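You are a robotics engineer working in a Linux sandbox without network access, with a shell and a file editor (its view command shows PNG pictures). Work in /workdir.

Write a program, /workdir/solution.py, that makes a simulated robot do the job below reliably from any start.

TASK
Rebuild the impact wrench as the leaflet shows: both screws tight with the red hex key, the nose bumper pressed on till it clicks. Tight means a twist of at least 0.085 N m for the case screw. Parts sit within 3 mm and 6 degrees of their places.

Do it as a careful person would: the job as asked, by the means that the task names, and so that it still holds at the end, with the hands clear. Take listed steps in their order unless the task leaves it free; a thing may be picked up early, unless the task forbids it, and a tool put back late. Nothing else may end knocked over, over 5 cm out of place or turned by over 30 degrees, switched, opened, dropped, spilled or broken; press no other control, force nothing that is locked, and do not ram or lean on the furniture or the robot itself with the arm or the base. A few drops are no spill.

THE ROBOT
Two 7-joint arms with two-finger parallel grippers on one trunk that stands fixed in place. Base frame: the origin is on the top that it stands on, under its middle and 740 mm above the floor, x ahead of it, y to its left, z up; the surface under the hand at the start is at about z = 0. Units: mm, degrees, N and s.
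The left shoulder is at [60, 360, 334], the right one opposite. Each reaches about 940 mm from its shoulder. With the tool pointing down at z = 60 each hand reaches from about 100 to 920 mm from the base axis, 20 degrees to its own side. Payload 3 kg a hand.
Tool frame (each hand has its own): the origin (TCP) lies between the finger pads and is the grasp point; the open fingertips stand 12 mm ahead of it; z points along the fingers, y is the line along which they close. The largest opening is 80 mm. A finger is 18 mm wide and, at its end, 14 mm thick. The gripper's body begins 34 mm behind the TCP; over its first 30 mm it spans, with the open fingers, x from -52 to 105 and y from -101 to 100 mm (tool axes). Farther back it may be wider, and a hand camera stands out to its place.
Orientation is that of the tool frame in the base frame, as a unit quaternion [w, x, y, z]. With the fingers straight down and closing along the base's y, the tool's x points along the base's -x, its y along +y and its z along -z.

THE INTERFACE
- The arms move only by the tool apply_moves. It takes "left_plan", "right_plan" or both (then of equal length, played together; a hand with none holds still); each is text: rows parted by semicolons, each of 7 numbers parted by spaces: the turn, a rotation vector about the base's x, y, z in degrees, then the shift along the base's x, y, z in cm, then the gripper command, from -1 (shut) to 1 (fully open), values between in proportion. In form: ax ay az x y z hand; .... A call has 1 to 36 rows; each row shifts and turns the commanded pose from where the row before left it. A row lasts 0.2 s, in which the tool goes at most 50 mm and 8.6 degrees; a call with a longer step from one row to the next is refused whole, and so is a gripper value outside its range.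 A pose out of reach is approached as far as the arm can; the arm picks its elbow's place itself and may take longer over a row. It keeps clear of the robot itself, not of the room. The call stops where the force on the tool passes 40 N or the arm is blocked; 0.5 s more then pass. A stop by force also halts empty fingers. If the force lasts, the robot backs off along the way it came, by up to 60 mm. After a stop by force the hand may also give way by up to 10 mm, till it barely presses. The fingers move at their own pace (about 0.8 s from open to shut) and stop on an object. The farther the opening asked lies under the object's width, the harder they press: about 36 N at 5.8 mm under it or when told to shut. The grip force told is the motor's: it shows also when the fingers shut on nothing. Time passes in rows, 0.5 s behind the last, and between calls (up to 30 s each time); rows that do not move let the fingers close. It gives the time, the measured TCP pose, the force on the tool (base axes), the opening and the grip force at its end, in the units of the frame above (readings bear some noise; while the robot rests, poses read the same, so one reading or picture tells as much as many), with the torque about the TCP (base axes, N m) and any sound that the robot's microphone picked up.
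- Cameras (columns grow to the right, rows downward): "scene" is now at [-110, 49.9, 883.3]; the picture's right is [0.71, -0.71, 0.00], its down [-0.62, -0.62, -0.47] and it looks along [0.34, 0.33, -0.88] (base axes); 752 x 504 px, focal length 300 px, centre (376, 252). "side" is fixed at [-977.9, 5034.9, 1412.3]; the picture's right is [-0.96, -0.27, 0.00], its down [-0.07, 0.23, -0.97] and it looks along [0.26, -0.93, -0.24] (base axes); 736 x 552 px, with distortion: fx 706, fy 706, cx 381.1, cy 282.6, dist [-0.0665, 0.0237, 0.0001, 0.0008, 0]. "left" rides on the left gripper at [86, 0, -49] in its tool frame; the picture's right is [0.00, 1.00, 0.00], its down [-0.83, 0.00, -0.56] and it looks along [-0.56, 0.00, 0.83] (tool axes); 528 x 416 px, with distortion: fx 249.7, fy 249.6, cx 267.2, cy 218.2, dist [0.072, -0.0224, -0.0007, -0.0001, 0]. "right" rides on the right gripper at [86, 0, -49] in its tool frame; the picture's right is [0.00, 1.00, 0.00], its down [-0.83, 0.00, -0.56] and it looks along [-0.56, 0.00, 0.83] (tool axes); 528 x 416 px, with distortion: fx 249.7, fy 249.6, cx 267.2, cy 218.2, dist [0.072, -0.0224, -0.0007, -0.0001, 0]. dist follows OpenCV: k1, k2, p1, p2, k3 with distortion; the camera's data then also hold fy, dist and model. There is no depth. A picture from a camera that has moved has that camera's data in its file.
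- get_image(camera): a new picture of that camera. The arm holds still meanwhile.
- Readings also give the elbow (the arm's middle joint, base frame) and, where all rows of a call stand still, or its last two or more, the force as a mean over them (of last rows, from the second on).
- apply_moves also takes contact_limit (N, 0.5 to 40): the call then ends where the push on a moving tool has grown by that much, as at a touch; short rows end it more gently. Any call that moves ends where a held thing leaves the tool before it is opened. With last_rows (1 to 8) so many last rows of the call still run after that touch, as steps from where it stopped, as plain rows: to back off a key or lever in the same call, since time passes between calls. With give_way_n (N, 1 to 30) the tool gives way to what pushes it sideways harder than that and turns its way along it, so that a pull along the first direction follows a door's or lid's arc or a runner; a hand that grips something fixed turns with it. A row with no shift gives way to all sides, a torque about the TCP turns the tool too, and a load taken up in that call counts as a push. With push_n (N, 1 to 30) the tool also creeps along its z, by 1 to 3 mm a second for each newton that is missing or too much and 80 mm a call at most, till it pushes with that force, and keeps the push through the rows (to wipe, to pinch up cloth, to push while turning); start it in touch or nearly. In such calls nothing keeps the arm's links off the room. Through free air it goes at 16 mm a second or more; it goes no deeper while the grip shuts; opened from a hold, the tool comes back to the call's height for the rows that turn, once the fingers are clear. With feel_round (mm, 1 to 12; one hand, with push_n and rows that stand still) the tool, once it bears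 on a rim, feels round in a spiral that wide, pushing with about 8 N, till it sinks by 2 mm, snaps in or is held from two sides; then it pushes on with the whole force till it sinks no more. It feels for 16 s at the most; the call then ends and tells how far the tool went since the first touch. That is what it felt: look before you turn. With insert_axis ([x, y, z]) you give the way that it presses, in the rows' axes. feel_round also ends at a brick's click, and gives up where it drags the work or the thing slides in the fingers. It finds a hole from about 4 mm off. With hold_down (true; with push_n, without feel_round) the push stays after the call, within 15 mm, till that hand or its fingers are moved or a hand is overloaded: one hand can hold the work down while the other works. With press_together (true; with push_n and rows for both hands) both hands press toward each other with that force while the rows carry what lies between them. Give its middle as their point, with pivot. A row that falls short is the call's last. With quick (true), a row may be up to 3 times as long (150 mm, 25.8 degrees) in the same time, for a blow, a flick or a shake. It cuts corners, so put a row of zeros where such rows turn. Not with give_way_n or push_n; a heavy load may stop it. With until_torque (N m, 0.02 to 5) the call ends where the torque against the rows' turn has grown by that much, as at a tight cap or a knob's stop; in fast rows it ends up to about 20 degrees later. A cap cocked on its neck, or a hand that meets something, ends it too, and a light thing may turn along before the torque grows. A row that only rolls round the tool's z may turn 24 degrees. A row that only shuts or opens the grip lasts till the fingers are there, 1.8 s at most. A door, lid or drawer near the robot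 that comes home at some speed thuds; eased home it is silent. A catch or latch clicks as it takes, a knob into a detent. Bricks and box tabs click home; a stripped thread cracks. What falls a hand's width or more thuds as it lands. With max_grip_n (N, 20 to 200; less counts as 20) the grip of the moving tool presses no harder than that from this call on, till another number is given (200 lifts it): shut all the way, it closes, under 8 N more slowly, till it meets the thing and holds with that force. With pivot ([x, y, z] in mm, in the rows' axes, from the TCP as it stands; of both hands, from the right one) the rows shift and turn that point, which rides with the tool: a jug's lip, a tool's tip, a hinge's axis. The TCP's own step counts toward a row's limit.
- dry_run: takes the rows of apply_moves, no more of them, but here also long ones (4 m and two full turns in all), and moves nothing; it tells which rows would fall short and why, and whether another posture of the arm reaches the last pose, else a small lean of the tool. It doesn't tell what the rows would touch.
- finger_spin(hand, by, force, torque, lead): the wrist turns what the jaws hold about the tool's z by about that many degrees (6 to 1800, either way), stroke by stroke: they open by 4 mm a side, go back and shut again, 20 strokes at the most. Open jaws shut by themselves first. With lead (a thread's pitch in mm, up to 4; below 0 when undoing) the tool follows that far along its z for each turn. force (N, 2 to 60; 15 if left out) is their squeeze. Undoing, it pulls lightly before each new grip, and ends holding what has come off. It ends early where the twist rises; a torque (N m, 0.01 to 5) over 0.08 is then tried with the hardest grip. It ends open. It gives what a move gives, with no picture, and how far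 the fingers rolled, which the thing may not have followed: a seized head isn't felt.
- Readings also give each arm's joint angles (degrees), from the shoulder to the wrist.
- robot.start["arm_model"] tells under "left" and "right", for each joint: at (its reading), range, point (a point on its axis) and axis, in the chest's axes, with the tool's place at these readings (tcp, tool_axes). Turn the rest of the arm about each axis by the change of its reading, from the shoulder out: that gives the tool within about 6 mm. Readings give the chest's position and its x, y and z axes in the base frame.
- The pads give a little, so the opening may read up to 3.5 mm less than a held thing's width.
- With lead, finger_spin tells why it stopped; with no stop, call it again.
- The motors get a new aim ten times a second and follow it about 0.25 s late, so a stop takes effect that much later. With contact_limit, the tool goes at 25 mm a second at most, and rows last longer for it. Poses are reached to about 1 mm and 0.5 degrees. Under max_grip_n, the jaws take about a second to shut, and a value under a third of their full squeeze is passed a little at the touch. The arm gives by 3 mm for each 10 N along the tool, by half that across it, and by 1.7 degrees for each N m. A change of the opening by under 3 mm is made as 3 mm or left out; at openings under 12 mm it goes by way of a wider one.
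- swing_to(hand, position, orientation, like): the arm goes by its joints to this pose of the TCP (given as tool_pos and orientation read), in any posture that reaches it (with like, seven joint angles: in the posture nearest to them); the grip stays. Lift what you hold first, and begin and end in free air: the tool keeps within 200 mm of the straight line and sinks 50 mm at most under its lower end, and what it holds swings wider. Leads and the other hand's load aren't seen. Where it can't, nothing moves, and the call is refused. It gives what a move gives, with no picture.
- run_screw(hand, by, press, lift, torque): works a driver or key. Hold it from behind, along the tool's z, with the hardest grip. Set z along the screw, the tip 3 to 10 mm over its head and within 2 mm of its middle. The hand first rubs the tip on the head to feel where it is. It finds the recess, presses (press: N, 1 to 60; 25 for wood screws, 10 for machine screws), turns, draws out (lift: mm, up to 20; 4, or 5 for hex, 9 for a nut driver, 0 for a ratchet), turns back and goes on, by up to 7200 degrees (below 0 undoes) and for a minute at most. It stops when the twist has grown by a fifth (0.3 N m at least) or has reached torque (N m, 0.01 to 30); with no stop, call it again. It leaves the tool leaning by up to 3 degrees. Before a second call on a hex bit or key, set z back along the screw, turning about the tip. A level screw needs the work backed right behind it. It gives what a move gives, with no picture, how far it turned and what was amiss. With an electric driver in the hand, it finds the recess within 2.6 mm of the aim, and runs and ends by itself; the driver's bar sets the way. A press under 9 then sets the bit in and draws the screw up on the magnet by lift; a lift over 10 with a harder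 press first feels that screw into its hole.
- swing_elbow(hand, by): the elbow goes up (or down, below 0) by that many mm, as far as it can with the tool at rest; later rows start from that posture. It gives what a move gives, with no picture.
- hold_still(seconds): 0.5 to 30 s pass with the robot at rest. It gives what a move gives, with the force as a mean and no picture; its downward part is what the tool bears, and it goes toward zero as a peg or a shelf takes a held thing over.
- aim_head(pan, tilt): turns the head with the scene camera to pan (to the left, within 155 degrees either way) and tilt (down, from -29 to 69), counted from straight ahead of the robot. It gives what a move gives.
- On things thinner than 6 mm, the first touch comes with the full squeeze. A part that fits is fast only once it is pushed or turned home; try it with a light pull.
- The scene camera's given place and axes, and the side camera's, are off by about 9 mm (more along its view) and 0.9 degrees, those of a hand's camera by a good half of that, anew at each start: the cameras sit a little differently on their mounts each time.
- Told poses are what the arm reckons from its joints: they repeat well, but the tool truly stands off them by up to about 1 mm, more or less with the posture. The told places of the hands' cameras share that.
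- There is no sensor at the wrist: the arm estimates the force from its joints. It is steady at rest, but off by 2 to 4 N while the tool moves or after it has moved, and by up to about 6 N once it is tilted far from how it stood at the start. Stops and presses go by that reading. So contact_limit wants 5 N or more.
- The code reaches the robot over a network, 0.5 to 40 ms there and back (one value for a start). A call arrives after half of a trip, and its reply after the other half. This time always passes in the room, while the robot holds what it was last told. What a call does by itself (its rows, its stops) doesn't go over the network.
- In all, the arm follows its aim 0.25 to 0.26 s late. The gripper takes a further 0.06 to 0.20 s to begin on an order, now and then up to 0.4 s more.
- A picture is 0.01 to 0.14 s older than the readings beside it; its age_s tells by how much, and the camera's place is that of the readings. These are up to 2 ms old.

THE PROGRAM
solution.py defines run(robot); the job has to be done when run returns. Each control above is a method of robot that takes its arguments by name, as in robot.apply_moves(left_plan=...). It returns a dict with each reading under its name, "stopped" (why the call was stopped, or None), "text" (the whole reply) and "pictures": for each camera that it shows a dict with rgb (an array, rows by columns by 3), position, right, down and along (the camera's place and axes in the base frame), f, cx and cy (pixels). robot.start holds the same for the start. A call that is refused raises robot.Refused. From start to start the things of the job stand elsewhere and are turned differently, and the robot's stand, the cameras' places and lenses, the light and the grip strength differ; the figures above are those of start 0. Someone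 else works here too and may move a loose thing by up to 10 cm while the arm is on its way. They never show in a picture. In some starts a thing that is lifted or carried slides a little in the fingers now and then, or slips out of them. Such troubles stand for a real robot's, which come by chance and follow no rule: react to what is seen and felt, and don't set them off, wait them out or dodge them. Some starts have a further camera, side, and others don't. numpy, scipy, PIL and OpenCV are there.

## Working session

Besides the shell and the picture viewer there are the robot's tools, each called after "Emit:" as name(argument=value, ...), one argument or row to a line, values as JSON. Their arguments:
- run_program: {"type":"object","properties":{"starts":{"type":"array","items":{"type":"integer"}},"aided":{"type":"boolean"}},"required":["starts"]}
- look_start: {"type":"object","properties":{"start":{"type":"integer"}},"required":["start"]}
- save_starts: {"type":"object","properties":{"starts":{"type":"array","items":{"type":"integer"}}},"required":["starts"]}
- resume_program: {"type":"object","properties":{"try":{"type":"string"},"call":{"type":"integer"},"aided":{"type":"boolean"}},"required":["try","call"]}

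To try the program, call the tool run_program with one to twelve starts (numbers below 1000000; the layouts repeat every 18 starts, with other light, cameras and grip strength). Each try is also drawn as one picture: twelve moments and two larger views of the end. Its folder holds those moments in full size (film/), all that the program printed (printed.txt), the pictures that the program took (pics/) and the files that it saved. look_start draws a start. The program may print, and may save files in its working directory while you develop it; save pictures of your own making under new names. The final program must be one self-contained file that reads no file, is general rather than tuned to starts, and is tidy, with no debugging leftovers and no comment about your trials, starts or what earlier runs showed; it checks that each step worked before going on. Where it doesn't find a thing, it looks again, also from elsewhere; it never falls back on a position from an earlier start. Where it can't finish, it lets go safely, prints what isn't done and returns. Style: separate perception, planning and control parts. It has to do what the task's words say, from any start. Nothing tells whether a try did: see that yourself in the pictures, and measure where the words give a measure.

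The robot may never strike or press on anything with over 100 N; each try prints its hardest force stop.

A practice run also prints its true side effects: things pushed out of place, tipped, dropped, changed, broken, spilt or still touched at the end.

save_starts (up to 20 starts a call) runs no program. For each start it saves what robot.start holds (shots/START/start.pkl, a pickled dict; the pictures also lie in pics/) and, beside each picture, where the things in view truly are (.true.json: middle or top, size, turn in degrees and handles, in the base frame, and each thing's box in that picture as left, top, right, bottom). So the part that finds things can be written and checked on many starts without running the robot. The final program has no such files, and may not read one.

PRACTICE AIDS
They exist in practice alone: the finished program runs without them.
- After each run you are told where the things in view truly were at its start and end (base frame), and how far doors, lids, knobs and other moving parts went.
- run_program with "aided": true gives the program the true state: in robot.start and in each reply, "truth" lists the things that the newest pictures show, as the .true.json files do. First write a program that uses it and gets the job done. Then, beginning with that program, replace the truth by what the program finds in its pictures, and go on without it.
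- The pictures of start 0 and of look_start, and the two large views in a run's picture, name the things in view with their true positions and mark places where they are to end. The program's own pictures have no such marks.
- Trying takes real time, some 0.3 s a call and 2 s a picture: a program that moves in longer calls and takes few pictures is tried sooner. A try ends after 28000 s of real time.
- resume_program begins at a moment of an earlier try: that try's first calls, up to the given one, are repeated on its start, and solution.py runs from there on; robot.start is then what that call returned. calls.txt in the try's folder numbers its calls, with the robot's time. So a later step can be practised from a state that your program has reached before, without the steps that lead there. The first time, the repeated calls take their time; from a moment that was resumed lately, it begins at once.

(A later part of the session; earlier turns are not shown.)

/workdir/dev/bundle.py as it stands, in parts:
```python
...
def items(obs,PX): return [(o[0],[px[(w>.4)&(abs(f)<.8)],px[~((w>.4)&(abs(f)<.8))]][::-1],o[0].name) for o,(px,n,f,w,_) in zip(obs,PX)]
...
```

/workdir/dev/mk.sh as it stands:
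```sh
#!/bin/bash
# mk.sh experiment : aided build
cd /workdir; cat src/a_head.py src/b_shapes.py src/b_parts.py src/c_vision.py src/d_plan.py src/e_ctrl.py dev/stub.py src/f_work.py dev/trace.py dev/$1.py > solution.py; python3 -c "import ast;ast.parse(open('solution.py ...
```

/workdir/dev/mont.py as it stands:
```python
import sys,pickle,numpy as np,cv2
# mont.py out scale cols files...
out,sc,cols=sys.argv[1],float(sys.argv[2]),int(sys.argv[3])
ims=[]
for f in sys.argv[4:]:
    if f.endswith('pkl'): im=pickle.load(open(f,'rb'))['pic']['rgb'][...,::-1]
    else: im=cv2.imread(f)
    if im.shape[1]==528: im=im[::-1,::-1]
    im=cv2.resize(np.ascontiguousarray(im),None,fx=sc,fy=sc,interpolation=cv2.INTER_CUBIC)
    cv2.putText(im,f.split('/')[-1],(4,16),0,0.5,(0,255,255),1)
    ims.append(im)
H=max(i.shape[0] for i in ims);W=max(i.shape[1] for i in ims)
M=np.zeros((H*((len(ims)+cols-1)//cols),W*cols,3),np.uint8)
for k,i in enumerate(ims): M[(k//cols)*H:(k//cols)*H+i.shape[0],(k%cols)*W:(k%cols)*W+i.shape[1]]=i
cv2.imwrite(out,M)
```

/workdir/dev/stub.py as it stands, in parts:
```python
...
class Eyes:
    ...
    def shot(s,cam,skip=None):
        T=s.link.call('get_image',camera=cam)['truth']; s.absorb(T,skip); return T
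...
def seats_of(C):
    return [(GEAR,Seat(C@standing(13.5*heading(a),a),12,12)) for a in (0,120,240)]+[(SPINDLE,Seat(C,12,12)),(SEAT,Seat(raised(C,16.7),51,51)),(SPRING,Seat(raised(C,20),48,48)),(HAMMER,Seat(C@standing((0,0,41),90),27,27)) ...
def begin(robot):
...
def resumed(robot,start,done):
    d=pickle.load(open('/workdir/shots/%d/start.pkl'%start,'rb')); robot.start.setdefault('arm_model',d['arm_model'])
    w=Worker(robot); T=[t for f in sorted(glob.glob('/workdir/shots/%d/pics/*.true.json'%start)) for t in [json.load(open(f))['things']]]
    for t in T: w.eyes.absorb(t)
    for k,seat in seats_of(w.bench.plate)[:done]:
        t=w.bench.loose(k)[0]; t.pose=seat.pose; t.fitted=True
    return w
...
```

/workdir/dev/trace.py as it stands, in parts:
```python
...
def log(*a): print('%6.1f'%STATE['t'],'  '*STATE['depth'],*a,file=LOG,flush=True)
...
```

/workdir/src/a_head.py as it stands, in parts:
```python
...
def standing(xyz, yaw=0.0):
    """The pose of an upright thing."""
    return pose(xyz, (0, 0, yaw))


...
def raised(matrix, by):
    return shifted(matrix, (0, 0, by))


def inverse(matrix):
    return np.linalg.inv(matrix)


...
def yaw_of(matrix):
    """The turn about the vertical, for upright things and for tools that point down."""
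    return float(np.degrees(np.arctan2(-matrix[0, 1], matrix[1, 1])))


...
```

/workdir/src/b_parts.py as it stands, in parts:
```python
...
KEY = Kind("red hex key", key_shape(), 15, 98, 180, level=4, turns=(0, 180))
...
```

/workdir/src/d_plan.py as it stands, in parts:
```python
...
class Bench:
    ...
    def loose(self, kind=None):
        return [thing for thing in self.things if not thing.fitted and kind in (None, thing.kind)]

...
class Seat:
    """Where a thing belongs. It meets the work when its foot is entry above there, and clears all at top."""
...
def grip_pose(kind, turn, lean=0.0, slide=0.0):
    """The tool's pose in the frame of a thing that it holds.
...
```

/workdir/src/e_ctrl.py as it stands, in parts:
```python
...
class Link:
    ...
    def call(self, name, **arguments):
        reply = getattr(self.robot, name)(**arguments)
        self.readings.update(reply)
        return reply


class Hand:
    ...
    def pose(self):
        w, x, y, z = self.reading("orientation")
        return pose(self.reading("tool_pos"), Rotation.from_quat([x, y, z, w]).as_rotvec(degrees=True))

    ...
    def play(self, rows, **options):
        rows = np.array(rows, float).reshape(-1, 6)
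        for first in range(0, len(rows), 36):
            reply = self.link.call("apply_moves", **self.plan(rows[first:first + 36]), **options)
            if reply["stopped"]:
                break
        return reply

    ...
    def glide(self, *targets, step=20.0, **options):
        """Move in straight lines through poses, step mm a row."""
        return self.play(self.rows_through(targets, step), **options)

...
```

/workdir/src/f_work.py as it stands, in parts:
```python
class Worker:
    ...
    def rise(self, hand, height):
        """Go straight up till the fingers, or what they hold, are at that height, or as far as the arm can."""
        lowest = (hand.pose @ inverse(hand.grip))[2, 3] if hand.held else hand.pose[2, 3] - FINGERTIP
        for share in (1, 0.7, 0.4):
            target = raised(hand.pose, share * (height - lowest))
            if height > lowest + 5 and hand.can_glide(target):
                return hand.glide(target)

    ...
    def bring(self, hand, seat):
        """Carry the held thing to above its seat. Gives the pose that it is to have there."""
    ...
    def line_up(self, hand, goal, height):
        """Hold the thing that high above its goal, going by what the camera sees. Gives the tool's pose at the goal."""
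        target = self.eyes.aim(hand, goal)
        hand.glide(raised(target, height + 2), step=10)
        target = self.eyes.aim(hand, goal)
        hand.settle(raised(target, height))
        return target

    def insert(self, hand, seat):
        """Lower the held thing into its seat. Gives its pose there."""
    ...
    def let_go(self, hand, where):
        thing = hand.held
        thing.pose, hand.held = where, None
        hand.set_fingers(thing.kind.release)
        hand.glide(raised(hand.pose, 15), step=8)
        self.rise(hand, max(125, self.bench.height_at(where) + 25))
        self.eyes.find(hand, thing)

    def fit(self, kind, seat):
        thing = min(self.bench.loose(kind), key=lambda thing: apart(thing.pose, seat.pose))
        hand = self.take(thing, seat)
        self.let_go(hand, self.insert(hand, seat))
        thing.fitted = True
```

```bash
cd /workdir && cat > dev/lg.sh <<'EOF'
#!/bin/bash
grep -v -e '> park' -e swing /workdir/runs/$1*/log.txt | sed -e "s/'name': //; s/'size': \[[^]]*\], //; s/'centre': //; s/'contact_limit'/cl/; s/'foot_top_z'//; s/   */  /g" | cut -c1-${2:-190}
EOF
chmod +x dev/lg.sh; dev/lg.sh 016 330| grep -v -e '> aim' -e '< aim' -e '> find' -e '> in_hand' -e '< '; python3 dev/mont.py m.png 0.9 4 $(ls runs/016_start2/*.pkl | sed -n '2p;3p;4p;5p;6p;9p;11p;14p;15p;16p;17p;18p')
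```

```text
  0.0  > fit case screw seat<285.0 41.0 79.0 y-0.0 t0.0>
  0.0  > take screw<225.0 -185.0 4.0 y-0.0 t0.0> seat<285.0 41.0 79.0 y-0.0 t0.0>
  0.0  > grasp screw<225.0 -185.0 4.0 y-0.0 t0.0> Reach(left <227.1 -182.9 79.0 y-135.0 t0.0> hover65 c23 q[ 70.  19.  3. 124.  -2.  37. -61.])
 333.1  #3 apply l <226.9 -183.2 143.8 y-135.2 t0.3> F [-0.1  1.  0.4] gap 26.5  
 333.1  truth {'case screw', [225.0, -185.0, 40.0], 'yaw': -90.0, 'tilt': 0, : [4.0, 76.0]}
 334.0  #5 apply l <227.5 -182.5 119.7 y-134.7 t0.3> F [-0.1 -0.7  1.4] gap 26.5  
 334.0  truth {'case screw', [225.0, -185.0, 40.0], 'yaw': -90.0, 'tilt': 0, : [4.0, 76.0]}
 336.4  #8 apply l <227.9 -182.7 78.6 y-135.2 t0.4> F [ 0.1 -0.1  2.7] gap 26.5 {cl: 8}  
 337.1  #9 apply l <226.2 -182.5 78.5 y-134.8 t0.2> F [1.5 0.  0.6] gap 26.5  
 337.8  #10 apply l <227.5 -183.5 79.9 y-134.8 t0.2> F [ 1.  0.5 -0.2] gap 26.5  
 338.9  #11 apply l <227.3 -182.8 79.7 y-134.8 t0.2> F [ 1.5 -0.1 -0.4] gap 8.8  
 338.9  truth {'case screw', [225.0, -185.0, 40.0], 'yaw': -90.0, 'tilt': 0, : [4.0, 76.0]}
 340.6  #13 apply l <227.3 -183.2 134.9 y-134.8 t0.1> F [ 0.9 -0.1 -1.5] gap 8.8  
 341.9  #15 apply l <227.5 -183.1 195.2 y-135.2 t0.3> F [ 0.2 -1.1 -0.5] gap 8.8  
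 341.9  > insert left seat<285.0 41.0 79.0 y-0.0 t0.0>
 341.9  > bring left seat<285.0 41.0 79.0 y-0.0 t0.0>
 344.8  truth {'case screw', [285.0, 41.0, 237.0], 'yaw': -46.0, 'tilt': 0, : [201.0, 273.0]} off [ 0.1  0.3 -0.7]
 346.8  #20 apply l <285.2 44.0 208.6 y-90.2 t0.3> F [-0.7  1.1 -0.4] gap 8.8  
 346.8  truth {'case screw', [285.0, 41.0, 169.0], 'yaw': -46.0, 'tilt': 0, : [133.0, 204.0]} off [-0.4  0.1  0.7]
 347.6  #22 apply l <285.3 44.1 205.5 y-89.7 t0.4> F [ 0.7  1.3 -1.7] gap 8.8  
 355.3  #23 apply l <285.2 44.0 151.3 y-90.2 t0.3> F [1.1 0.9 1.9] gap 8.8 {cl: 6}  
 355.3  > let_go left <285.0 41.0 79.0 y44.8 t0.0>
 356.4  #24 apply l <285.2 44.0 151.3 y-90.2 t0.3> F [1.  0.9 2. ] gap 17.7  
 357.3  #25 apply l <285.0 44.3 166.4 y-90.2 t0.2> F [-0.1 -0.6 -1.2] gap 17.7  
 358.4  #27 apply l <284.6 44.9 216.7 y-90.2 t0.3> F [ 0.  -0.3 -0.2] gap 17.7  
 358.4  truth {'case screw', [285.0, 41.0, 105.0], 'yaw': -46.0, 'tilt': 0, : [69.0, 141.0]}
 358.4  > fit case screw seat<285.0 -41.0 79.0 y-0.0 t0.0>
 358.4  > take screw<225.0 -235.0 4.0 y-0.0 t0.0> seat<285.0 -41.0 79.0 y-0.0 t0.0>
 358.4  > grasp screw<225.0 -235.0 4.0 y-0.0 t0.0> Reach(left <225.0 -232.0 79.0 y-90.0 t0.0> hover65 c44 q[ 75.  25.  -1. 113.  1.  42. -16.])
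 363.6  #31 apply l <225.2 -231.8 143.7 y-89.8 t0.3> F [-0.5  0.9 -0.8] gap 25.8  
 363.6  truth {'case screw', [225.0, -235.0, 40.0], 'yaw': -90.0, 'tilt': 0, : [4.0, 76.0]}
 364.5  #33 apply l <225.1 -232.0 119.1 y-90.4 t0.4> F [-0.9 -0.1  1.8] gap 25.8  
 364.5  truth {'case screw', [225.0, -235.0, 40.0], 'yaw': -90.0, 'tilt': 0, : [4.0, 76.0]}
 366.8  #36 apply l <224.8 -232.6 78.7 y-89.8 t0.4> F [-0.3  0.1  3.2] gap 25.8 {cl: 8}  
 368.1  #37 apply l <224.8 -232.5 78.7 y-89.8 t0.4> F [-0.1  0.1  3.2] gap 8.8  
 368.1  truth {'case screw', [225.0, -235.0, 40.0], 'yaw': -90.0, 'tilt': 1, : [4.0, 76.0]}
 369.9  #39 apply l <224.7 -231.9 133.7 y-89.8 t0.4> F [ 0.1  2.2 -0.1] gap 8.8  
 371.2  #41 apply l <225.0 -231.8 194.7 y-89.8 t0.3> F [-1.1  0.9 -0.9] gap 8.8  
 371.2  > insert left seat<285.0 -41.0 79.0 y-0.0 t0.0>
 371.2  > bring left seat<285.0 -41.0 79.0 y-0.0 t0.0>
 376.2  truth {'case screw', [285.0, -41.0, 238.0], 'yaw': 90.0, 'tilt': 0, : [202.0, 274.0]} off [-0.  0.2  0.3]
 378.2  #46 apply l <284.9 -43.7 206.0 y89.9 t0.5> F [-1.9  1.  1.8] gap 8.8  
 378.2  truth {'case screw', [285.0, -41.0, 168.0], 'yaw': 90.0, 'tilt': 0, : [132.0, 203.0]} off [0.1 0.2 0.7]
 378.9  #48 apply l <285.1 -43.6 204.2 y89.9 t0.5> F [0.2 1.3 2.7] gap 8.8  
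 386.6  #49 apply l <285.4 -43.6 151.1 y90.3 t0.5> F [0.5 1.5 1.2] gap 8.8 {cl: 6}  
 387.3  #50 apply l <285.4 -43.5 149.6 y90.3 t0.5> F [0.4 1.7 1. ] gap 8.8 {cl: 6}  
 387.3  > let_go left <285.0 -41.0 79.0 y179.8 t0.0>
 388.4  #51 apply l <285.4 -43.5 149.5 y90.3 t0.5> F [0.  1.7 1.1] gap 18.0  
 389.3  #52 apply l <285.4 -43.9 164.5 y90.3 t0.5> F [ 0.2  0.9 -1. ] gap 18.0  
 390.4  #54 apply l <285.6 -42.7 216.8 y90.3 t0.5> F [ 1.1 -0.5 -0.9] gap 18.0  
 390.4  truth {'case screw', [285.0, -41.0, 105.0], 'yaw': 90.0, 'tilt': 0, : [69.0, 141.0]}
 390.4  > take key<225.0 -310.0 4.0 y-0.0 t0.0> seat<285.0 41.0 151.0 y-0.0 t0.0>
 390.4  > grasp key<225.0 -310.0 4.0 y-0.0 t0.0> Reach(left <225.0 -310.0 114.0 y180.0 t0.0> hover65 c21 q[  68.  34.  9.  93.  -7.  53. -100.])
 395.9  #58 apply l <225.0 -310.3 179.1 y-179.8 t0.3> F [-0.1  0.6  0.5] gap 30.9  
 395.9  truth {'red hex key', [225.0, -310.0, 62.0], 'yaw': 0.0, 'tilt': 0, : [4.0, 120.0]}
 396.8  #60 apply l <225.0 -309.5 153.7 y179.7 t0.4> F [-0.1  0.1  1.7] gap 30.9  
 396.8  truth {'red hex key', [225.0, -310.0, 62.0], 'yaw': 0.0, 'tilt': 0, : [4.0, 120.0]}
 399.0  #63 apply l <225.2 -310.9 114.1 y-179.9 t0.2> F [-1.  0.  2.1] gap 30.9 {cl: 8}  
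 399.7  #64 apply l <225.5 -309.7 113.9 y-179.9 t0.3> F [-1.  0.5  2.3] gap 30.9  
 401.0  #65 apply l <225.5 -309.8 113.9 y-179.9 t0.3> F [-0.6  0.6  1.9] gap 15.0  
 401.0  truth {'red hex key', [225.0, -310.0, 62.0], 'yaw': 0.0, 'tilt': 0, : [4.0, 120.0]}
 402.7  #67 apply l <224.5 -309.2 168.9 y-179.9 t0.3> F [-0.8  0.6 -1.3] gap 15.0  
 404.0  #69 apply l <225.2 -309.7 229.7 y-179.8 t0.2> F [-0.2  1.2 -1.8] gap 15.0  
 404.0  > bring left seat<285.0 41.0 151.0 y-0.0 t0.0>
 407.8  truth {'red hex key', [286.0, 41.0, 259.0], 'yaw': -60.0, 'tilt': 0, : [201.0, 317.0]} off [ 0.8  0.  -0.9]
 409.4  #74 apply l <284.2 40.7 269.6 y120.1 t0.3> F [0.7 2.4 0.5] gap 15.0  
 409.4  truth {'red hex key', [284.0, 41.0, 217.0], 'yaw': -60.0, 'tilt': 0, : [159.0, 275.0]} off [-0.2  0.  0. ]
 410.1  #76 apply l <285.0 40.8 267.5 y120.1 t0.3> F [0.8 3.  1.4] gap 15.0  
 475.8  #77 run_s l <283.5 40.4 246.9 y118.4 t0.8> F [-0.7  0.8 -0.3] gap 15.0 {'by': 720, 'press': 10, 'lift': 5, 'torque': 0.12}  turned: 718.0
 475.8  truth {'red hex key', [284.0, 41.0, 195.0], 'yaw': -62.0, 'tilt': 1, : [137.0, 253.0]} off [-0.4 -0.2  0.7]
```

View /workdir/m.png

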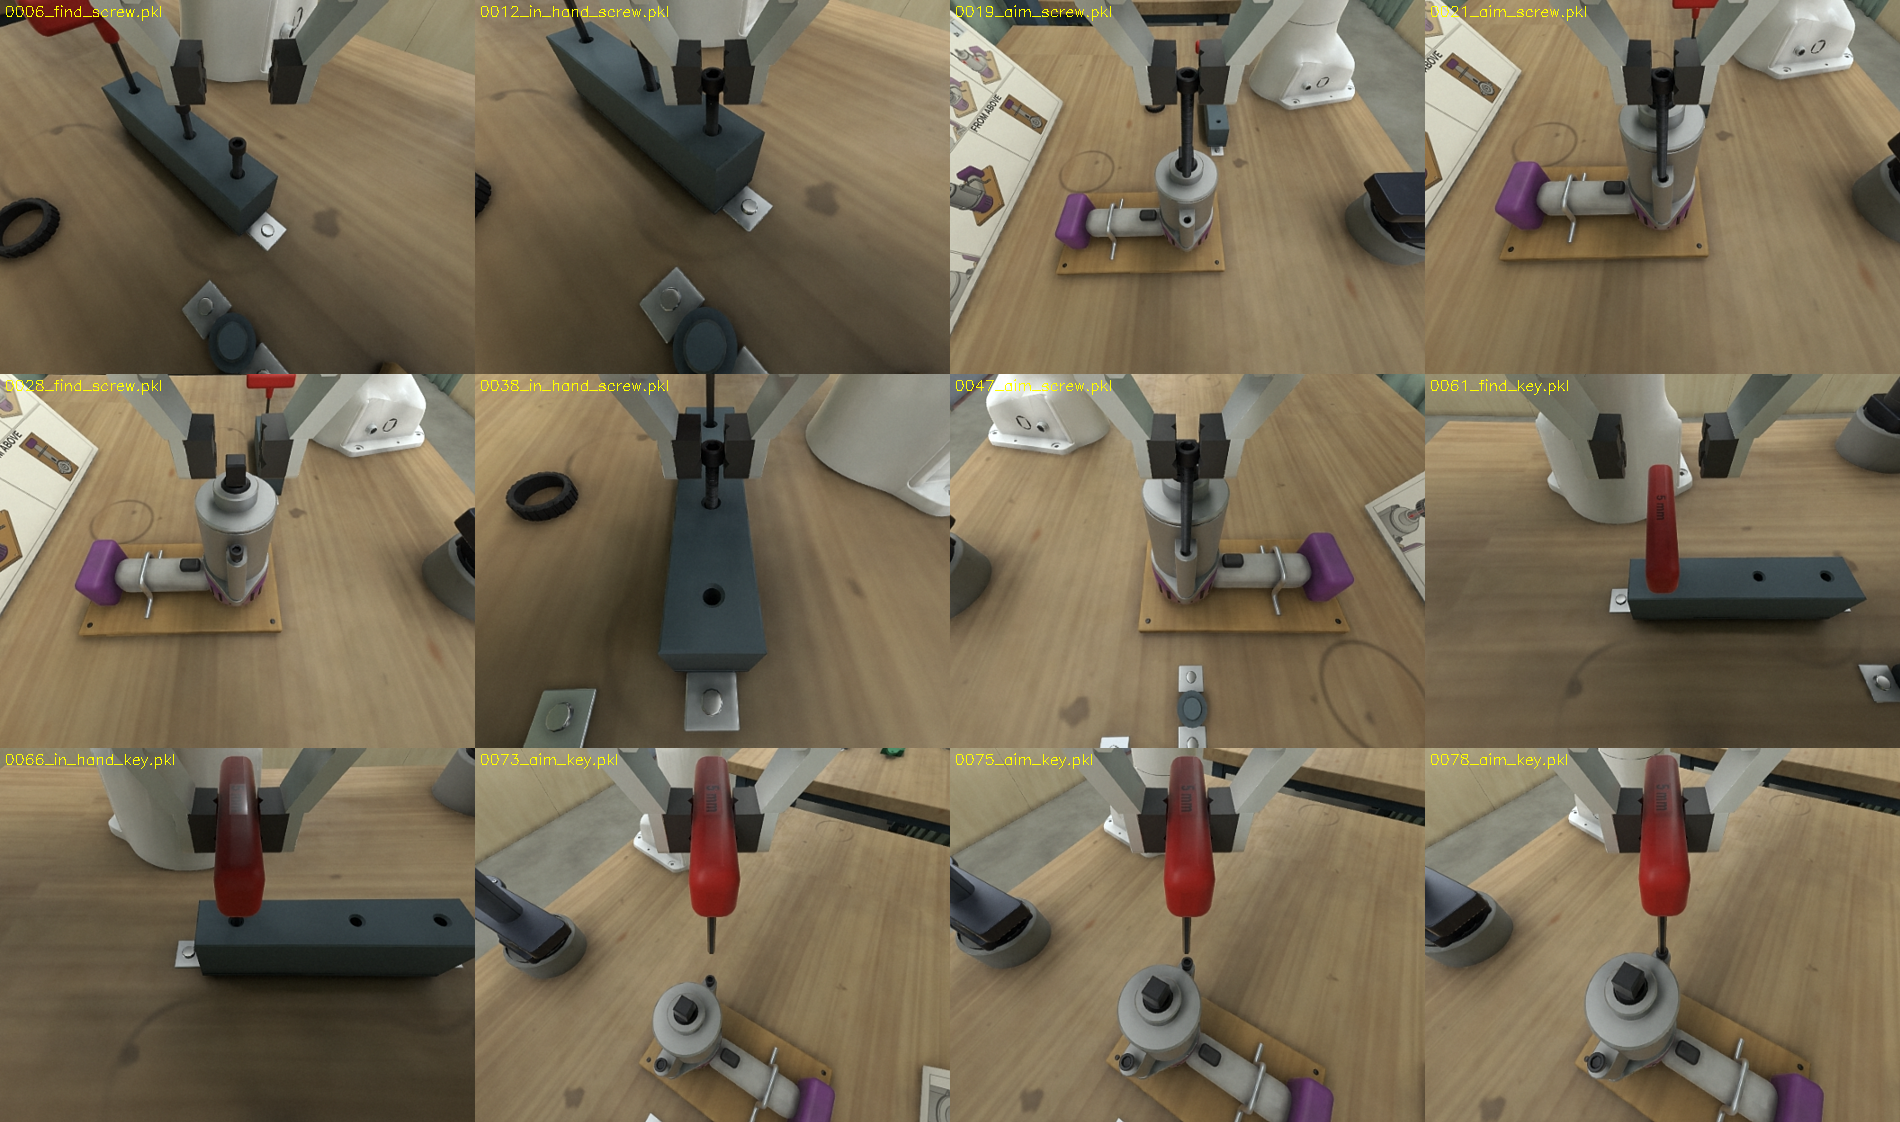

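```bash
cd /workdir && tail -3 runs/016_start2/calls.txt; sed -i 's/(SCREW,Seat(C@pose((0,41,9)),48,101)),(SCREW,Seat(C@pose((0,-41,9)),48,101))/(SCREW,Seat(C@pose((0,41,-1)),58,111)),(SCREW,Seat(C@pose((0,-41,-1)),58,111))/' dev/stub.py
cat > dev/e12.py <<'EOF'
def run(robot):
    w=resumed(robot,2,12); S=seats_of(w.bench.plate)
    key=w.bench.loose(KEY)[0]; home=key.pose; h=w.hands['left']; h.held=key; h.opening=0; h.grip=grip_pose(KEY,180)
    def screws(): w.eyes.shot(h.side,key); log([(t['foot_top_z'],t['yaw'],t['tilt']) for t in w.link.readings['truth'] if 'screw' in t['name'] or 'key' in t['name']])
    def turn():
        for i in range(6):
            tip=h.pose@inverse(h.grip); h.glide(standing(tip[:3,3],yaw_of(tip))@h.grip)
            r=w.link.call('run_screw',hand=h.side,by=4000,press=10,lift=5,torque=0.13); screws(); log({k:v for k,v in r.items() if k in('stopped','turned','sound')},[k for k in r if not k.startswith(('left','right'))],r['left_wrist_torque'])
            if r['stopped']: break
    turn()
    h.glide(raised(h.pose,12),step=4); w.rise(h,200)
    head=Seat(raised(S[11][1].pose,72),0,39,any_turn=True)
    goal=w.bring(h,head); T=w.line_up(h,goal,5); turn()
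    h.glide(raised(h.pose,12),step=4); w.rise(h,200)
    w.let_go(h,w.insert(h,Seat(home,42,75)))
    w.fit(*S[12])
EOF
dev/mk.sh e12
```

```text
382 410.1 s apply_moves
383 475.8 s run_screw
384 475.8 s get_image
```

Emit:
resume_program(
  try="016_start2",
  call=384,
  aided=true,
)

```text
start 2: the program ran to its end; ended at 790 s after 68 calls; force stops 0; side effects: none; picture: runs/017_start2/film.png
truly, at the start (base frame, mm): planet gear middle [488.0, 207.0, 5.0], turned 170.0 degrees; planet gear middle [204.0, -68.0, 5.0], turned -76.0 degrees; planet gear middle [524.0, 251.0, 5.0], turned -5.0 degrees; ring gear spindle middle [336.0, 144.0, 34.0], turned -145.0 degrees; spring seat middle [157.0, 127.0, 6.0], turned 157.0 degrees; hammer spring middle [102.0, 217.0, 11.0], turned -16.0 degrees; striking hammer middle [296.0, 279.0, 13.0], turned 177.0 degrees; square drive anvil middle [506.0, 84.0, 25.0], turned 147.0 degrees; thrust washer middle [290.0, -125.0, 14.0], turned -90.0 degrees; hammer case middle [379.0, -139.0, 46.0], turned -172.0 degrees; case screw middle [225.0, -185.0, 40.0], turned -90.0 degrees; case screw middle [225.0, -235.0, 40.0], turned -90.0 degrees; nose bumper middle [349.0, -284.0, 6.0], turned -13.0 degrees; leaflet middle [648.0, -86.0, 133.0], turned -91.0 degrees; red hex key middle [225.0, -310.0, 62.0], turned 0.0 degrees
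truly, at the end (base frame, mm): square drive anvil middle [285.0, 0.0, 155.0], turned 90.0 degrees; hammer case middle [285.0, 0.0, 116.0], turned 90.0 degrees; case screw middle [285.0, 41.0, 100.0], turned -60.0 degrees; case screw middle [285.0, -41.0, 100.0], turned 80.0 degrees; nose bumper middle [285.0, 0.0, 156.0], turned -89.0 degrees; red hex key middle [224.0, -310.0, 62.0], turned 0.0 degrees; leaflet middle [648.0, -86.0, 133.0], turned -91.0 degrees
```

```bash
cd /workdir; dev/lg.sh 017 400| grep -v -e '> aim' -e '< aim' -e '> find' -e '> in_hand' -e '< '; python3 dev/mont.py m.png 0.9 4 $(ls runs/017_start2/*.pkl | tail -12)
```

```text
 476.5  #1 apply l <284.5 41.3 247.1 y118.9 t0.1> F [ 0.  1.5 -0.2] gap 15.0  
 538.2  #2 run_s l <283.5 42.0 252.1 y121.0 t0.5> F [ 0.4  0.9 -1.5] gap 15.0 {'by': 4000, 'press': 10, 'lift': 5, 'torque': 0.13}  turned: 311.0
 538.2  [([65.0, 137.0], -79.0, 0), ([69.0, 141.0], 90.0, 0), ([142.0, 259.0], -59.0, 1)]
 538.2  {'stopped': None, 'turned': 311.0} ['stopped', 'text', 'time', 'chest position', 'chest axes', 'head pan, tilt', 'turned', 'truth', 'pictures'] [-0.19, 0.15, 0.02]
 539.0  #4 apply l <284.5 42.0 251.8 y121.4 t0.3> F [-0.1  1.2 -1. ] gap 15.0  
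 563.2  #5 run_s l <284.7 40.8 242.0 y0.7 t0.5> F [0.1 0.3 1.1] gap 15.0 {'by': 4000, 'press': 10, 'lift': 5, 'torque': 0.13}  turned: 362.0 | stopped: the twist has grown
 563.2  [([65.0, 136.0], -60.0, 0), ([69.0, 141.0], 90.0, 0), ([132.0, 248.0], -179.0, 0)]
 563.2  {'stopped': 'the twist has grown', 'turned': 362.0} ['stopped', 'text', 'time', 'chest position', 'chest axes', 'head pan, tilt', 'turned', 'truth', 'pictures'] [-0.08, 0.0, 0.07]
 564.4  #7 apply l <284.6 41.0 253.9 y0.6 t0.5> F [ 0.4  1.6 -0.9] gap 15.0  
 565.5  #9 apply l <285.2 41.2 310.6 y0.7 t0.5> F [ 0.5 -1.7 -0.5] gap 15.0  
 565.5  > bring left seat<285.0 -41.0 141.0 y-0.0 t0.0>
 568.0  truth {'red hex key', [285.0, -41.0, 260.0], 'yaw': 180.0, 'tilt': 0, : [202.0, 318.0]} off [-0.4 -0.1  0.6]
 569.7  #14 apply l <284.9 -41.1 258.2 y-0.1 t0.2> F [-0.7  0.6  2.1] gap 15.0  
 569.7  truth {'red hex key', [284.0, -41.0, 207.0], 'yaw': 180.0, 'tilt': 0, : [149.0, 265.0]} off [-0.7  0.3  0.8]
 570.4  #16 apply l <284.2 -40.3 255.9 y0.5 t0.3> F [-0.2  2.9  1.3] gap 15.0  
 571.1  #17 apply l <286.8 -41.2 255.6 y-0.1 t0.1> F [-0.5  2.4  1.1] gap 15.0  
 571.8  #18 apply l <286.8 -41.1 255.3 y-0.1 t0.1> F [-0.4  2.5  1.2] gap 15.0  
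 633.7  #19 run_s l <284.6 -39.8 251.5 y124.5 t0.9> F [-0.8  0.9 -2. ] gap 15.0 {'by': 4000, 'press': 10, 'lift': 5, 'torque': 0.13}  turned: 504.0
 633.7  [([65.0, 136.0], -60.0, 0), ([68.0, 139.0], 122.0, 0), ([142.0, 258.0], -56.0, 0)]
 633.7  {'stopped': None, 'turned': 504.0} ['stopped', 'text', 'time', 'chest position', 'chest axes', 'head pan, tilt', 'turned', 'truth', 'pictures'] [-0.12, -0.08, -0.07]
 634.6  #21 apply l <284.3 -38.6 251.3 y124.5 t0.2> F [-0.2  0.3 -1.4] gap 15.0  
 696.7  #22 run_s l <284.1 -41.3 251.5 y129.3 t1.9> F [ 1.7  1.1 -1.7] gap 15.0 {'by': 4000, 'press': 10, 'lift': 5, 'torque': 0.13}  turned: 736.0
 696.7  [([65.0, 136.0], -60.0, 0), ([65.0, 137.0], -13.0, 0), ([142.0, 259.0], -51.0, 1)]
 696.7  {'stopped': None, 'turned': 736.0} ['stopped', 'text', 'time', 'chest position', 'chest axes', 'head pan, tilt', 'turned', 'truth', 'pictures'] [-0.22, 0.15, -0.04]
 697.4  #24 apply l <282.1 -37.0 251.7 y129.3 t0.3> F [ 0.3  1.5 -1.9] gap 15.0  
 742.4  #25 run_s l <285.1 -41.2 241.4 y-41.9 t1.9> F [ 1.4  1.  -0.8] gap 15.0 {'by': 4000, 'press': 10, 'lift': 5, 'torque': 0.13}  turned: 5.0 | stopped: the twist has grown
 742.4  [([64.0, 136.0], -60.0, 0), ([65.0, 136.0], 80.0, 0), ([132.0, 248.0], 138.0, 0)]
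 742.4  {'stopped': 'the twist has grown', 'turned': 5.0} ['stopped', 'text', 'time', 'chest position', 'chest axes', 'head pan, tilt', 'turned', 'truth', 'pictures'] [-0.01, 0.05, -0.09]
 743.5  #27 apply l <284.9 -41.1 253.3 y-42.0 t1.7> F [ 1.6  1.4 -0.1] gap 15.0  
 744.6  #29 apply l <284.6 -40.8 310.0 y-42.0 t1.7> F [ 0.2  0.5 -2.2] gap 15.0  
 744.6  > insert left seat<225.0 -310.0 4.0 y-0.0 t0.0>
 744.6  > bring left seat<225.0 -310.0 4.0 y-0.0 t0.0>
 748.1  truth {'red hex key', [225.0, -310.0, 159.0], 'yaw': 0.0, 'tilt': 2, : [100.0, 218.0]} off [ 0.2 -0.3 -0.7]
 749.6  #33 apply l <224.8 -310.5 160.6 y179.7 t0.4> F [ 1.1  0.6 -0.1] gap 15.0  
 749.6  truth {'red hex key', [226.0, -310.0, 110.0], 'yaw': 0.0, 'tilt': 2, : [51.0, 169.0]} off [ 0.4 -0.2  0.4]
 750.3  #35 apply l <224.9 -309.5 160.0 y-179.8 t0.5> F [ 0.3  0.2 -0.6] gap 15.0  
 751.0  #36 apply l <224.7 -310.5 158.7 y179.7 t0.4> F [-0.2  0.4 -1. ] gap 15.0  
 757.9  #37 apply l <223.8 -310.6 112.9 y-179.8 t0.2> F [-1.  1.2  2.9] gap 15.0 {cl: 6}  
 757.9  > let_go left <225.0 -310.0 4.0 y-0.0 t0.0>
 759.5  #38 apply l <223.7 -310.4 112.9 y-179.8 t0.3> F [ 0.5  0.  -1.1] gap 23.1  
 760.4  #39 apply l <224.0 -309.9 125.8 y-179.8 t0.3> F [ 1.1  1.3 -2. ] gap 23.1  
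 761.3  #41 apply l <224.1 -310.4 156.9 y-179.8 t0.3> F [ 0.4  0.4 -1.3] gap 23.1  
 761.3  truth {'red hex key', [224.0, -310.0, 62.0], 'yaw': 0.0, 'tilt': 2, : [3.0, 122.0]}
 761.3  > fit nose bumper seat<285.0 0.0 149.0 y-0.0 t0.0>
 761.3  > take bumper<349.0 -284.0 0.0 y-0.0 t0.0> seat<285.0 0.0 149.0 y-0.0 t0.0>
 761.3  > grasp bumper<349.0 -284.0 0.0 y-0.0 t0.0> Reach(left <349.0 -284.0 13.5 y-165.0 t0.0> hover118 c34 q[  67.  41.  -2.  89.  1.  51. -100.])
 766.4  #45 apply l <348.8 -284.2 131.8 y-164.8 t0.3> F [1.  1.2 2. ] gap 59.2  
 766.4  truth {'nose bumper', [349.0, -284.0, 6.0], 'yaw': -13.0, 'tilt': 0, : [0.0, 13.0]}
 767.7  #47 apply l <349.6 -283.7 53.2 y-165.3 t0.1> F [-0.5  0.  0.1] gap 59.2  
 767.7  truth {'nose bumper', [349.0, -284.0, 6.0], 'yaw': -13.0, 'tilt': 0, : [0.0, 13.0]}
 769.9  #50 apply l <348.8 -283.7 13.9 y-164.8 t0.3> F [-0.7 -0.2  1.7] gap 59.2 {cl: 8}  
 771.5  #51 apply l <348.5 -283.9 13.9 y-164.8 t0.4> F [-1.  0.3  0.3] gap 41.5  
 771.5  truth {'nose bumper', [349.0, -284.0, 6.0], 'yaw': -13.0, 'tilt': 0, : [0.0, 13.0]}
 772.4  #53 apply l <348.4 -283.2 27.5 y-164.8 t0.4> F [-0.1 -0.2 -0.7] gap 41.5  
 774.1  #55 apply l <348.4 -283.0 135.0 y-164.7 t0.4> F [-1.6 -0.1 -1.7] gap 41.5  
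 774.1  > insert left seat<285.0 0.0 149.0 y-0.0 t0.0>
 774.1  > bring left seat<285.0 0.0 149.0 y-0.0 t0.0>
 776.9  truth {'nose bumper', [285.0, 0.0, 209.0], 'yaw': -88.0, 'tilt': 0, : [202.0, 215.0]} off [ 0.4 -0.4  0. ]
 778.2  #59 apply l <284.9 0.5 179.6 y119.9 t0.7> F [ 1.5 -0.6  1.8] gap 41.5  
 778.2  truth {'nose bumper', [285.0, 0.0, 172.0], 'yaw': -89.0, 'tilt': 0, : [166.0, 179.0]} off [-0.  0.  0.3]
 778.9  #61 apply l <285.5 0.2 177.9 y120.3 t0.3> F [ 1.2 -0.3  0.9] gap 41.5  
 781.2  #62 apply l <285.0 0.6 168.3 y120.1 t0.6> F [1.1 1.1 0.7] gap 41.5 {cl: 6}  stopped in row 9 (left hand): TOUCH
 786.6  #63 apply l <284.2 1.1 163.0 y119.2 t1.1> F [0.7 0.4 2.8] gap 41.5 {'push_n': 10, 'feel_round': 3}  the left tool went since the first touch: [-0.6, 0.4, -0.7] | stopped in row 3 (left hand): it sank and bears again, or is held from two sides
 786.6  > let_go left <285.0 -0.0 149.0 y-75.2 t0.0>
 787.7  #64 apply l <284.2 1.1 163.0 y119.2 t1.1> F [-0.1  0.4  1. ] gap 51.7  
 788.6  #65 apply l <284.0 1.0 178.2 y119.2 t1.2> F [ 0.5 -1.6 -0.6] gap 51.7  
 789.6  #67 apply l <283.8 1.3 217.1 y119.2 t1.2> F [ 1.1  0.6 -1.3] gap 51.7  
 789.6  truth {'nose bumper', [285.0, 0.0, 156.0], 'yaw': -89.0, 'tilt': 0, : [149.0, 162.0]}
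```

View /workdir/m.png

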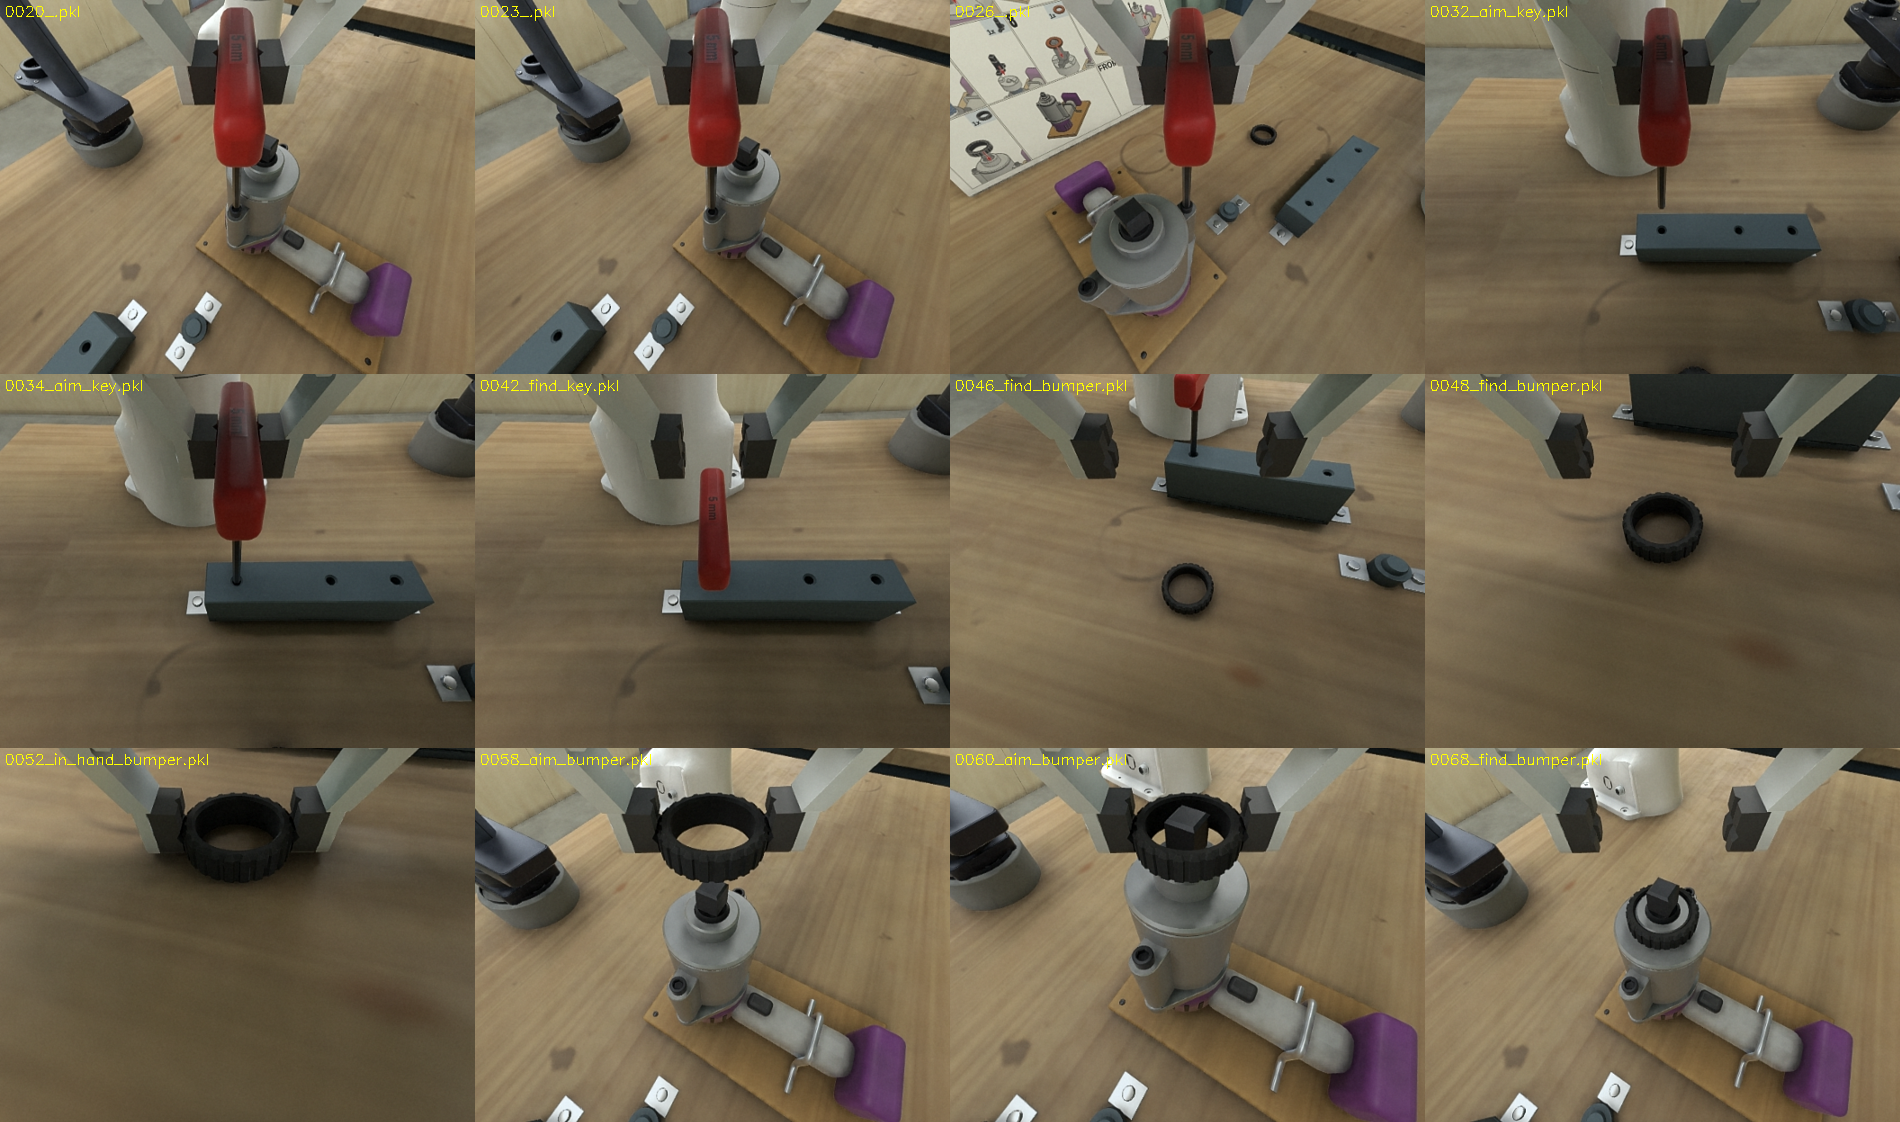

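```bash
cd /workdir && grep -n run_screw runs/017_start2/calls.txt; sed -n '444,448p' runs/017_start2/calls.txt
cat > dev/e13.py <<'EOF'
def run(robot):
    w=resumed(robot,2,12); S=seats_of(w.bench.plate)
    key=w.bench.loose(KEY)[0]; home=key.pose; h=w.hands['left']; h.held=key; h.opening=0; h.grip=grip_pose(KEY,180)
    def screws(): w.eyes.shot(h.side,key); log([(t['foot_top_z'],t['yaw'],t['tilt']) for t in w.link.readings['truth'] if ('screw' in t['name'] and t['centre'][1]>0) or 'key' in t['name']])
    screws()
    for tq in (0.13,0.2,0.3,0.45,0.7,1.0):
        r=w.link.call('run_screw',hand=h.side,by=200,press=10,lift=5,torque=tq); screws(); log(r['left_wrist_torque'],{k:v for k,v in r.items() if not k.startswith(('left','right','chest','head','text','truth','pic'))})
EOF
dev/mk.sh e13
```

```text
383:383 475.8 s run_screw
386:386 538.2 s run_screw
389:389 563.2 s run_screw
403:403 633.7 s run_screw
406:406 696.7 s run_screw
409:409 742.4 s run_screw
444 778.2 s get_image
445 778.9 s apply_moves
446 781.2 s apply_moves
447 786.6 s apply_moves
448 787.7 s apply_moves
```

Emit:
resume_program(
  try="017_start2",
  call=390,
  aided=true,
)

```text
start 2: the program ran to its end; ended at 608 s after 13 calls; force stops 0; side effects: wrench key is still touched; picture: runs/018_start2/film.png
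truly, at the start (base frame, mm): planet gear middle [488.0, 207.0, 5.0], turned 170.0 degrees; planet gear middle [204.0, -68.0, 5.0], turned -76.0 degrees; planet gear middle [524.0, 251.0, 5.0], turned -5.0 degrees; ring gear spindle middle [336.0, 144.0, 34.0], turned -145.0 degrees; spring seat middle [157.0, 127.0, 6.0], turned 157.0 degrees; hammer spring middle [102.0, 217.0, 11.0], turned -16.0 degrees; striking hammer middle [296.0, 279.0, 13.0], turned 177.0 degrees; square drive anvil middle [506.0, 84.0, 25.0], turned 147.0 degrees; thrust washer middle [290.0, -125.0, 14.0], turned -90.0 degrees; hammer case middle [379.0, -139.0, 46.0], turned -172.0 degrees; case screw middle [225.0, -185.0, 40.0], turned -90.0 degrees; case screw middle [225.0, -235.0, 40.0], turned -90.0 degrees; nose bumper middle [349.0, -284.0, 6.0], turned -13.0 degrees; leaflet middle [648.0, -86.0, 133.0], turned -91.0 degrees; red hex key middle [225.0, -310.0, 62.0], turned 0.0 degrees
truly, at the end (base frame, mm): square drive anvil middle [285.0, 0.0, 155.0], turned 90.0 degrees; hammer case middle [285.0, 0.0, 116.0], turned 90.0 degrees; case screw middle [285.0, 41.0, 100.0], turned -104.0 degrees; case screw middle [285.0, -41.0, 105.0], turned 90.0 degrees; nose bumper middle [349.0, -284.0, 6.0], turned -13.0 degrees; red hex key middle [285.0, 41.0, 190.0], turned 132.0 degrees; leaflet middle [648.0, -86.0, 133.0], turned -91.0 degrees
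```

```bash
cd /workdir && dev/lg.sh 018 400
```

```text
 563.2  [([65.0, 136.0], -60.0, 0), ([132.0, 248.0], -179.0, 0)]
 570.9  #2 run_s l <285.3 40.0 242.1 y-10.4 t0.5> F [-0.6  0.1  0.5] gap 15.0 {'by': 200, 'press': 10, 'lift': 5, 'torque': 0.13}  turned: 0.0 | stopped: the twist has grown
 570.9  [([65.0, 136.0], -67.0, 0), ([132.0, 248.0], 170.0, 0)]
 570.9  [-0.03, 0.02, 0.01] {'stopped': 'the twist has grown', 'time': 570.9, 'turned': 0.0}
 578.3  #4 run_s l <284.9 40.1 242.1 y-17.1 t0.7> F [0.4 0.9 0.2] gap 15.0 {'by': 200, 'press': 10, 'lift': 5, 'torque': 0.2}  turned: 0.0 | stopped: the twist has grown
 578.3  [([65.0, 136.0], -75.0, 0), ([132.0, 248.0], 163.0, 0)]
 578.3  [-0.2, 0.06, -0.01] {'stopped': 'the twist has grown', 'time': 578.3, 'turned': 0.0}
 585.7  #6 run_s l <285.7 39.8 242.2 y-24.3 t0.4> F [1.4 1.3 0.3] gap 15.0 {'by': 200, 'press': 10, 'lift': 5, 'torque': 0.3}  turned: 0.0 | stopped: the twist has grown
 585.7  [([65.0, 136.0], -81.0, 0), ([132.0, 249.0], 156.0, 1)]
 585.7  [-0.16, 0.05, 0.04] {'stopped': 'the twist has grown', 'time': 585.7, 'turned': 0.0}
 593.1  #8 run_s l <286.0 40.0 241.9 y-31.7 t0.4> F [-0.1  0.9  1. ] gap 15.0 {'by': 200, 'press': 10, 'lift': 5, 'torque': 0.45}  turned: 0.0 | stopped: the twist has grown
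 593.1  [([65.0, 136.0], -89.0, 0), ([132.0, 249.0], 149.0, 1)]
 593.1  [-0.03, 0.05, 0.09] {'stopped': 'the twist has grown', 'time': 593.1, 'turned': 0.0}
 600.6  #10 run_s l <286.1 40.6 241.6 y-43.1 t0.4> F [-0.8  1.5  1.7] gap 15.0 {'by': 200, 'press': 10, 'lift': 5, 'torque': 0.7}  turned: 4.0 | stopped: the grip bears no more twist
 600.6  [([65.0, 136.0], -98.0, 0), ([132.0, 249.0], 137.0, 0)]
 600.6  [0.05, 0.04, 0.06] {'stopped': 'the grip bears no more twist', 'time': 600.6, 'turned': 4.0}
 607.9  #12 run_s l <286.4 39.9 241.8 y-48.4 t0.0> F [-1.4  0.2  0.1] gap 15.0 {'by': 200, 'press': 10, 'lift': 5, 'torque': 1.0}  turned: 4.0 | stopped: the grip bears no more twist
 607.9  [([65.0, 136.0], -104.0, 0), ([132.0, 249.0], 132.0, 0)]
 607.9  [-0.07, -0.08, 0.08] {'stopped': 'the grip bears no more twist', 'time': 607.9, 'turned': 4.0}
```

```bash
cd /workdir && cat > dev/e13.py <<'EOF'
def run(robot):
    w=resumed(robot,2,12); S=seats_of(w.bench.plate)
    key=w.bench.loose(KEY)[0]; home=key.pose; h=w.hands['left']; h.held=key; h.opening=0; h.grip=grip_pose(KEY,180)
    for a in [3,3,0]+[-3]*16+[3]*8:
        r=h.play([[0,0,a,0,0,0],[0]*6,[0]*6]); w.eyes.shot(h.side,key)
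        print(a,round(yaw_of(h.pose),1),r['left_wrist_torque'][2],[t['yaw'] for t in w.link.readings['truth'] if ('screw' in t['name'] and t['centre'][1]>0) or 'key' in t['name']],r.get('sound',''),end=' ; ')
EOF
dev/mk.sh e13
```

```text
(no output)
```

Emit:
resume_program(
  try="017_start2",
  call=390,
  aided=true,
)

```text
start 2: the program ran to its end; ended at 594 s after 54 calls; force stops 0; side effects: wrench key is still touched; picture: runs/019_start2/film.png
truly, at the start (base frame, mm): planet gear middle [488.0, 207.0, 5.0], turned 170.0 degrees; planet gear middle [204.0, -68.0, 5.0], turned -76.0 degrees; planet gear middle [524.0, 251.0, 5.0], turned -5.0 degrees; ring gear spindle middle [336.0, 144.0, 34.0], turned -145.0 degrees; spring seat middle [157.0, 127.0, 6.0], turned 157.0 degrees; hammer spring middle [102.0, 217.0, 11.0], turned -16.0 degrees; striking hammer middle [296.0, 279.0, 13.0], turned 177.0 degrees; square drive anvil middle [506.0, 84.0, 25.0], turned 147.0 degrees; thrust washer middle [290.0, -125.0, 14.0], turned -90.0 degrees; hammer case middle [379.0, -139.0, 46.0], turned -172.0 degrees; case screw middle [225.0, -185.0, 40.0], turned -90.0 degrees; case screw middle [225.0, -235.0, 40.0], turned -90.0 degrees; nose bumper middle [349.0, -284.0, 6.0], turned -13.0 degrees; leaflet middle [648.0, -86.0, 133.0], turned -91.0 degrees; red hex key middle [225.0, -310.0, 62.0], turned 0.0 degrees
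truly, at the end (base frame, mm): square drive anvil middle [285.0, 0.0, 155.0], turned 90.0 degrees; hammer case middle [285.0, 0.0, 116.0], turned 90.0 degrees; case screw middle [285.0, 41.0, 100.0], turned -85.0 degrees; case screw middle [285.0, -41.0, 105.0], turned 90.0 degrees; nose bumper middle [349.0, -284.0, 6.0], turned -13.0 degrees; red hex key middle [285.0, 41.0, 190.0], turned 162.0 degrees; leaflet middle [648.0, -86.0, 133.0], turned -91.0 degrees
3 3.8 -0.02 [-60.0, -176.0]  ; 3 6.8 0.01 [-60.0, -173.0]  ; 0 6.8 0.03 [-60.0, -173.0]  ; -3 3.9 0.16 [-60.0, -176.0]  ; -3 0.9 0.0 [-60.0, -179.0]  ; -3 -2.3 0.1 [-60.0, 178.0]  ; -3 -5.0 0.14 [-60.0, 175.0]  ; -3 -8.3 0.21 [-61.0, 172.0]  ; -3 -11.3 0.31 [-64.0, 169.0]  ; -3 -14.2 0.42 [-67.0, 166.0]  ; -3 -17.2 0.28 [-70.0, 163.0]  ; -3 -20.1 0.4 [-72.0, 160.0]  ; -3 -23.2 0.46 [-75.0, 157.0]  ; -3 -26.2 0.35 [-78.0, 154.0]  ; -3 -29.1 0.55 [-81.0, 152.0]  ; -3 -32.0 0.45 [-84.0, 149.0]  ; -3 -35.2 0.47 [-87.0, 146.0]  ; -3 -38.4 0.68 [-89.0, 143.0]  ; -3 -41.4 0.57 [-92.0, 140.0]  ; 3 -38.6 0.0 [-92.0, 142.0]  ; 3 -35.3 0.01 [-92.0, 145.0]  ; 3 -32.2 -0.01 [-92.0, 148.0]  ; 3 -29.4 -0.11 [-92.0, 151.0]  ; 3 -26.2 -0.03 [-92.0, 154.0]  ; 3 -23.5 -0.41 [-91.0, 156.0]  ; 3 -20.3 -0.37 [-88.0, 160.0]  ; 3 -17.4 -0.3 [-85.0, 162.0]  ;
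```

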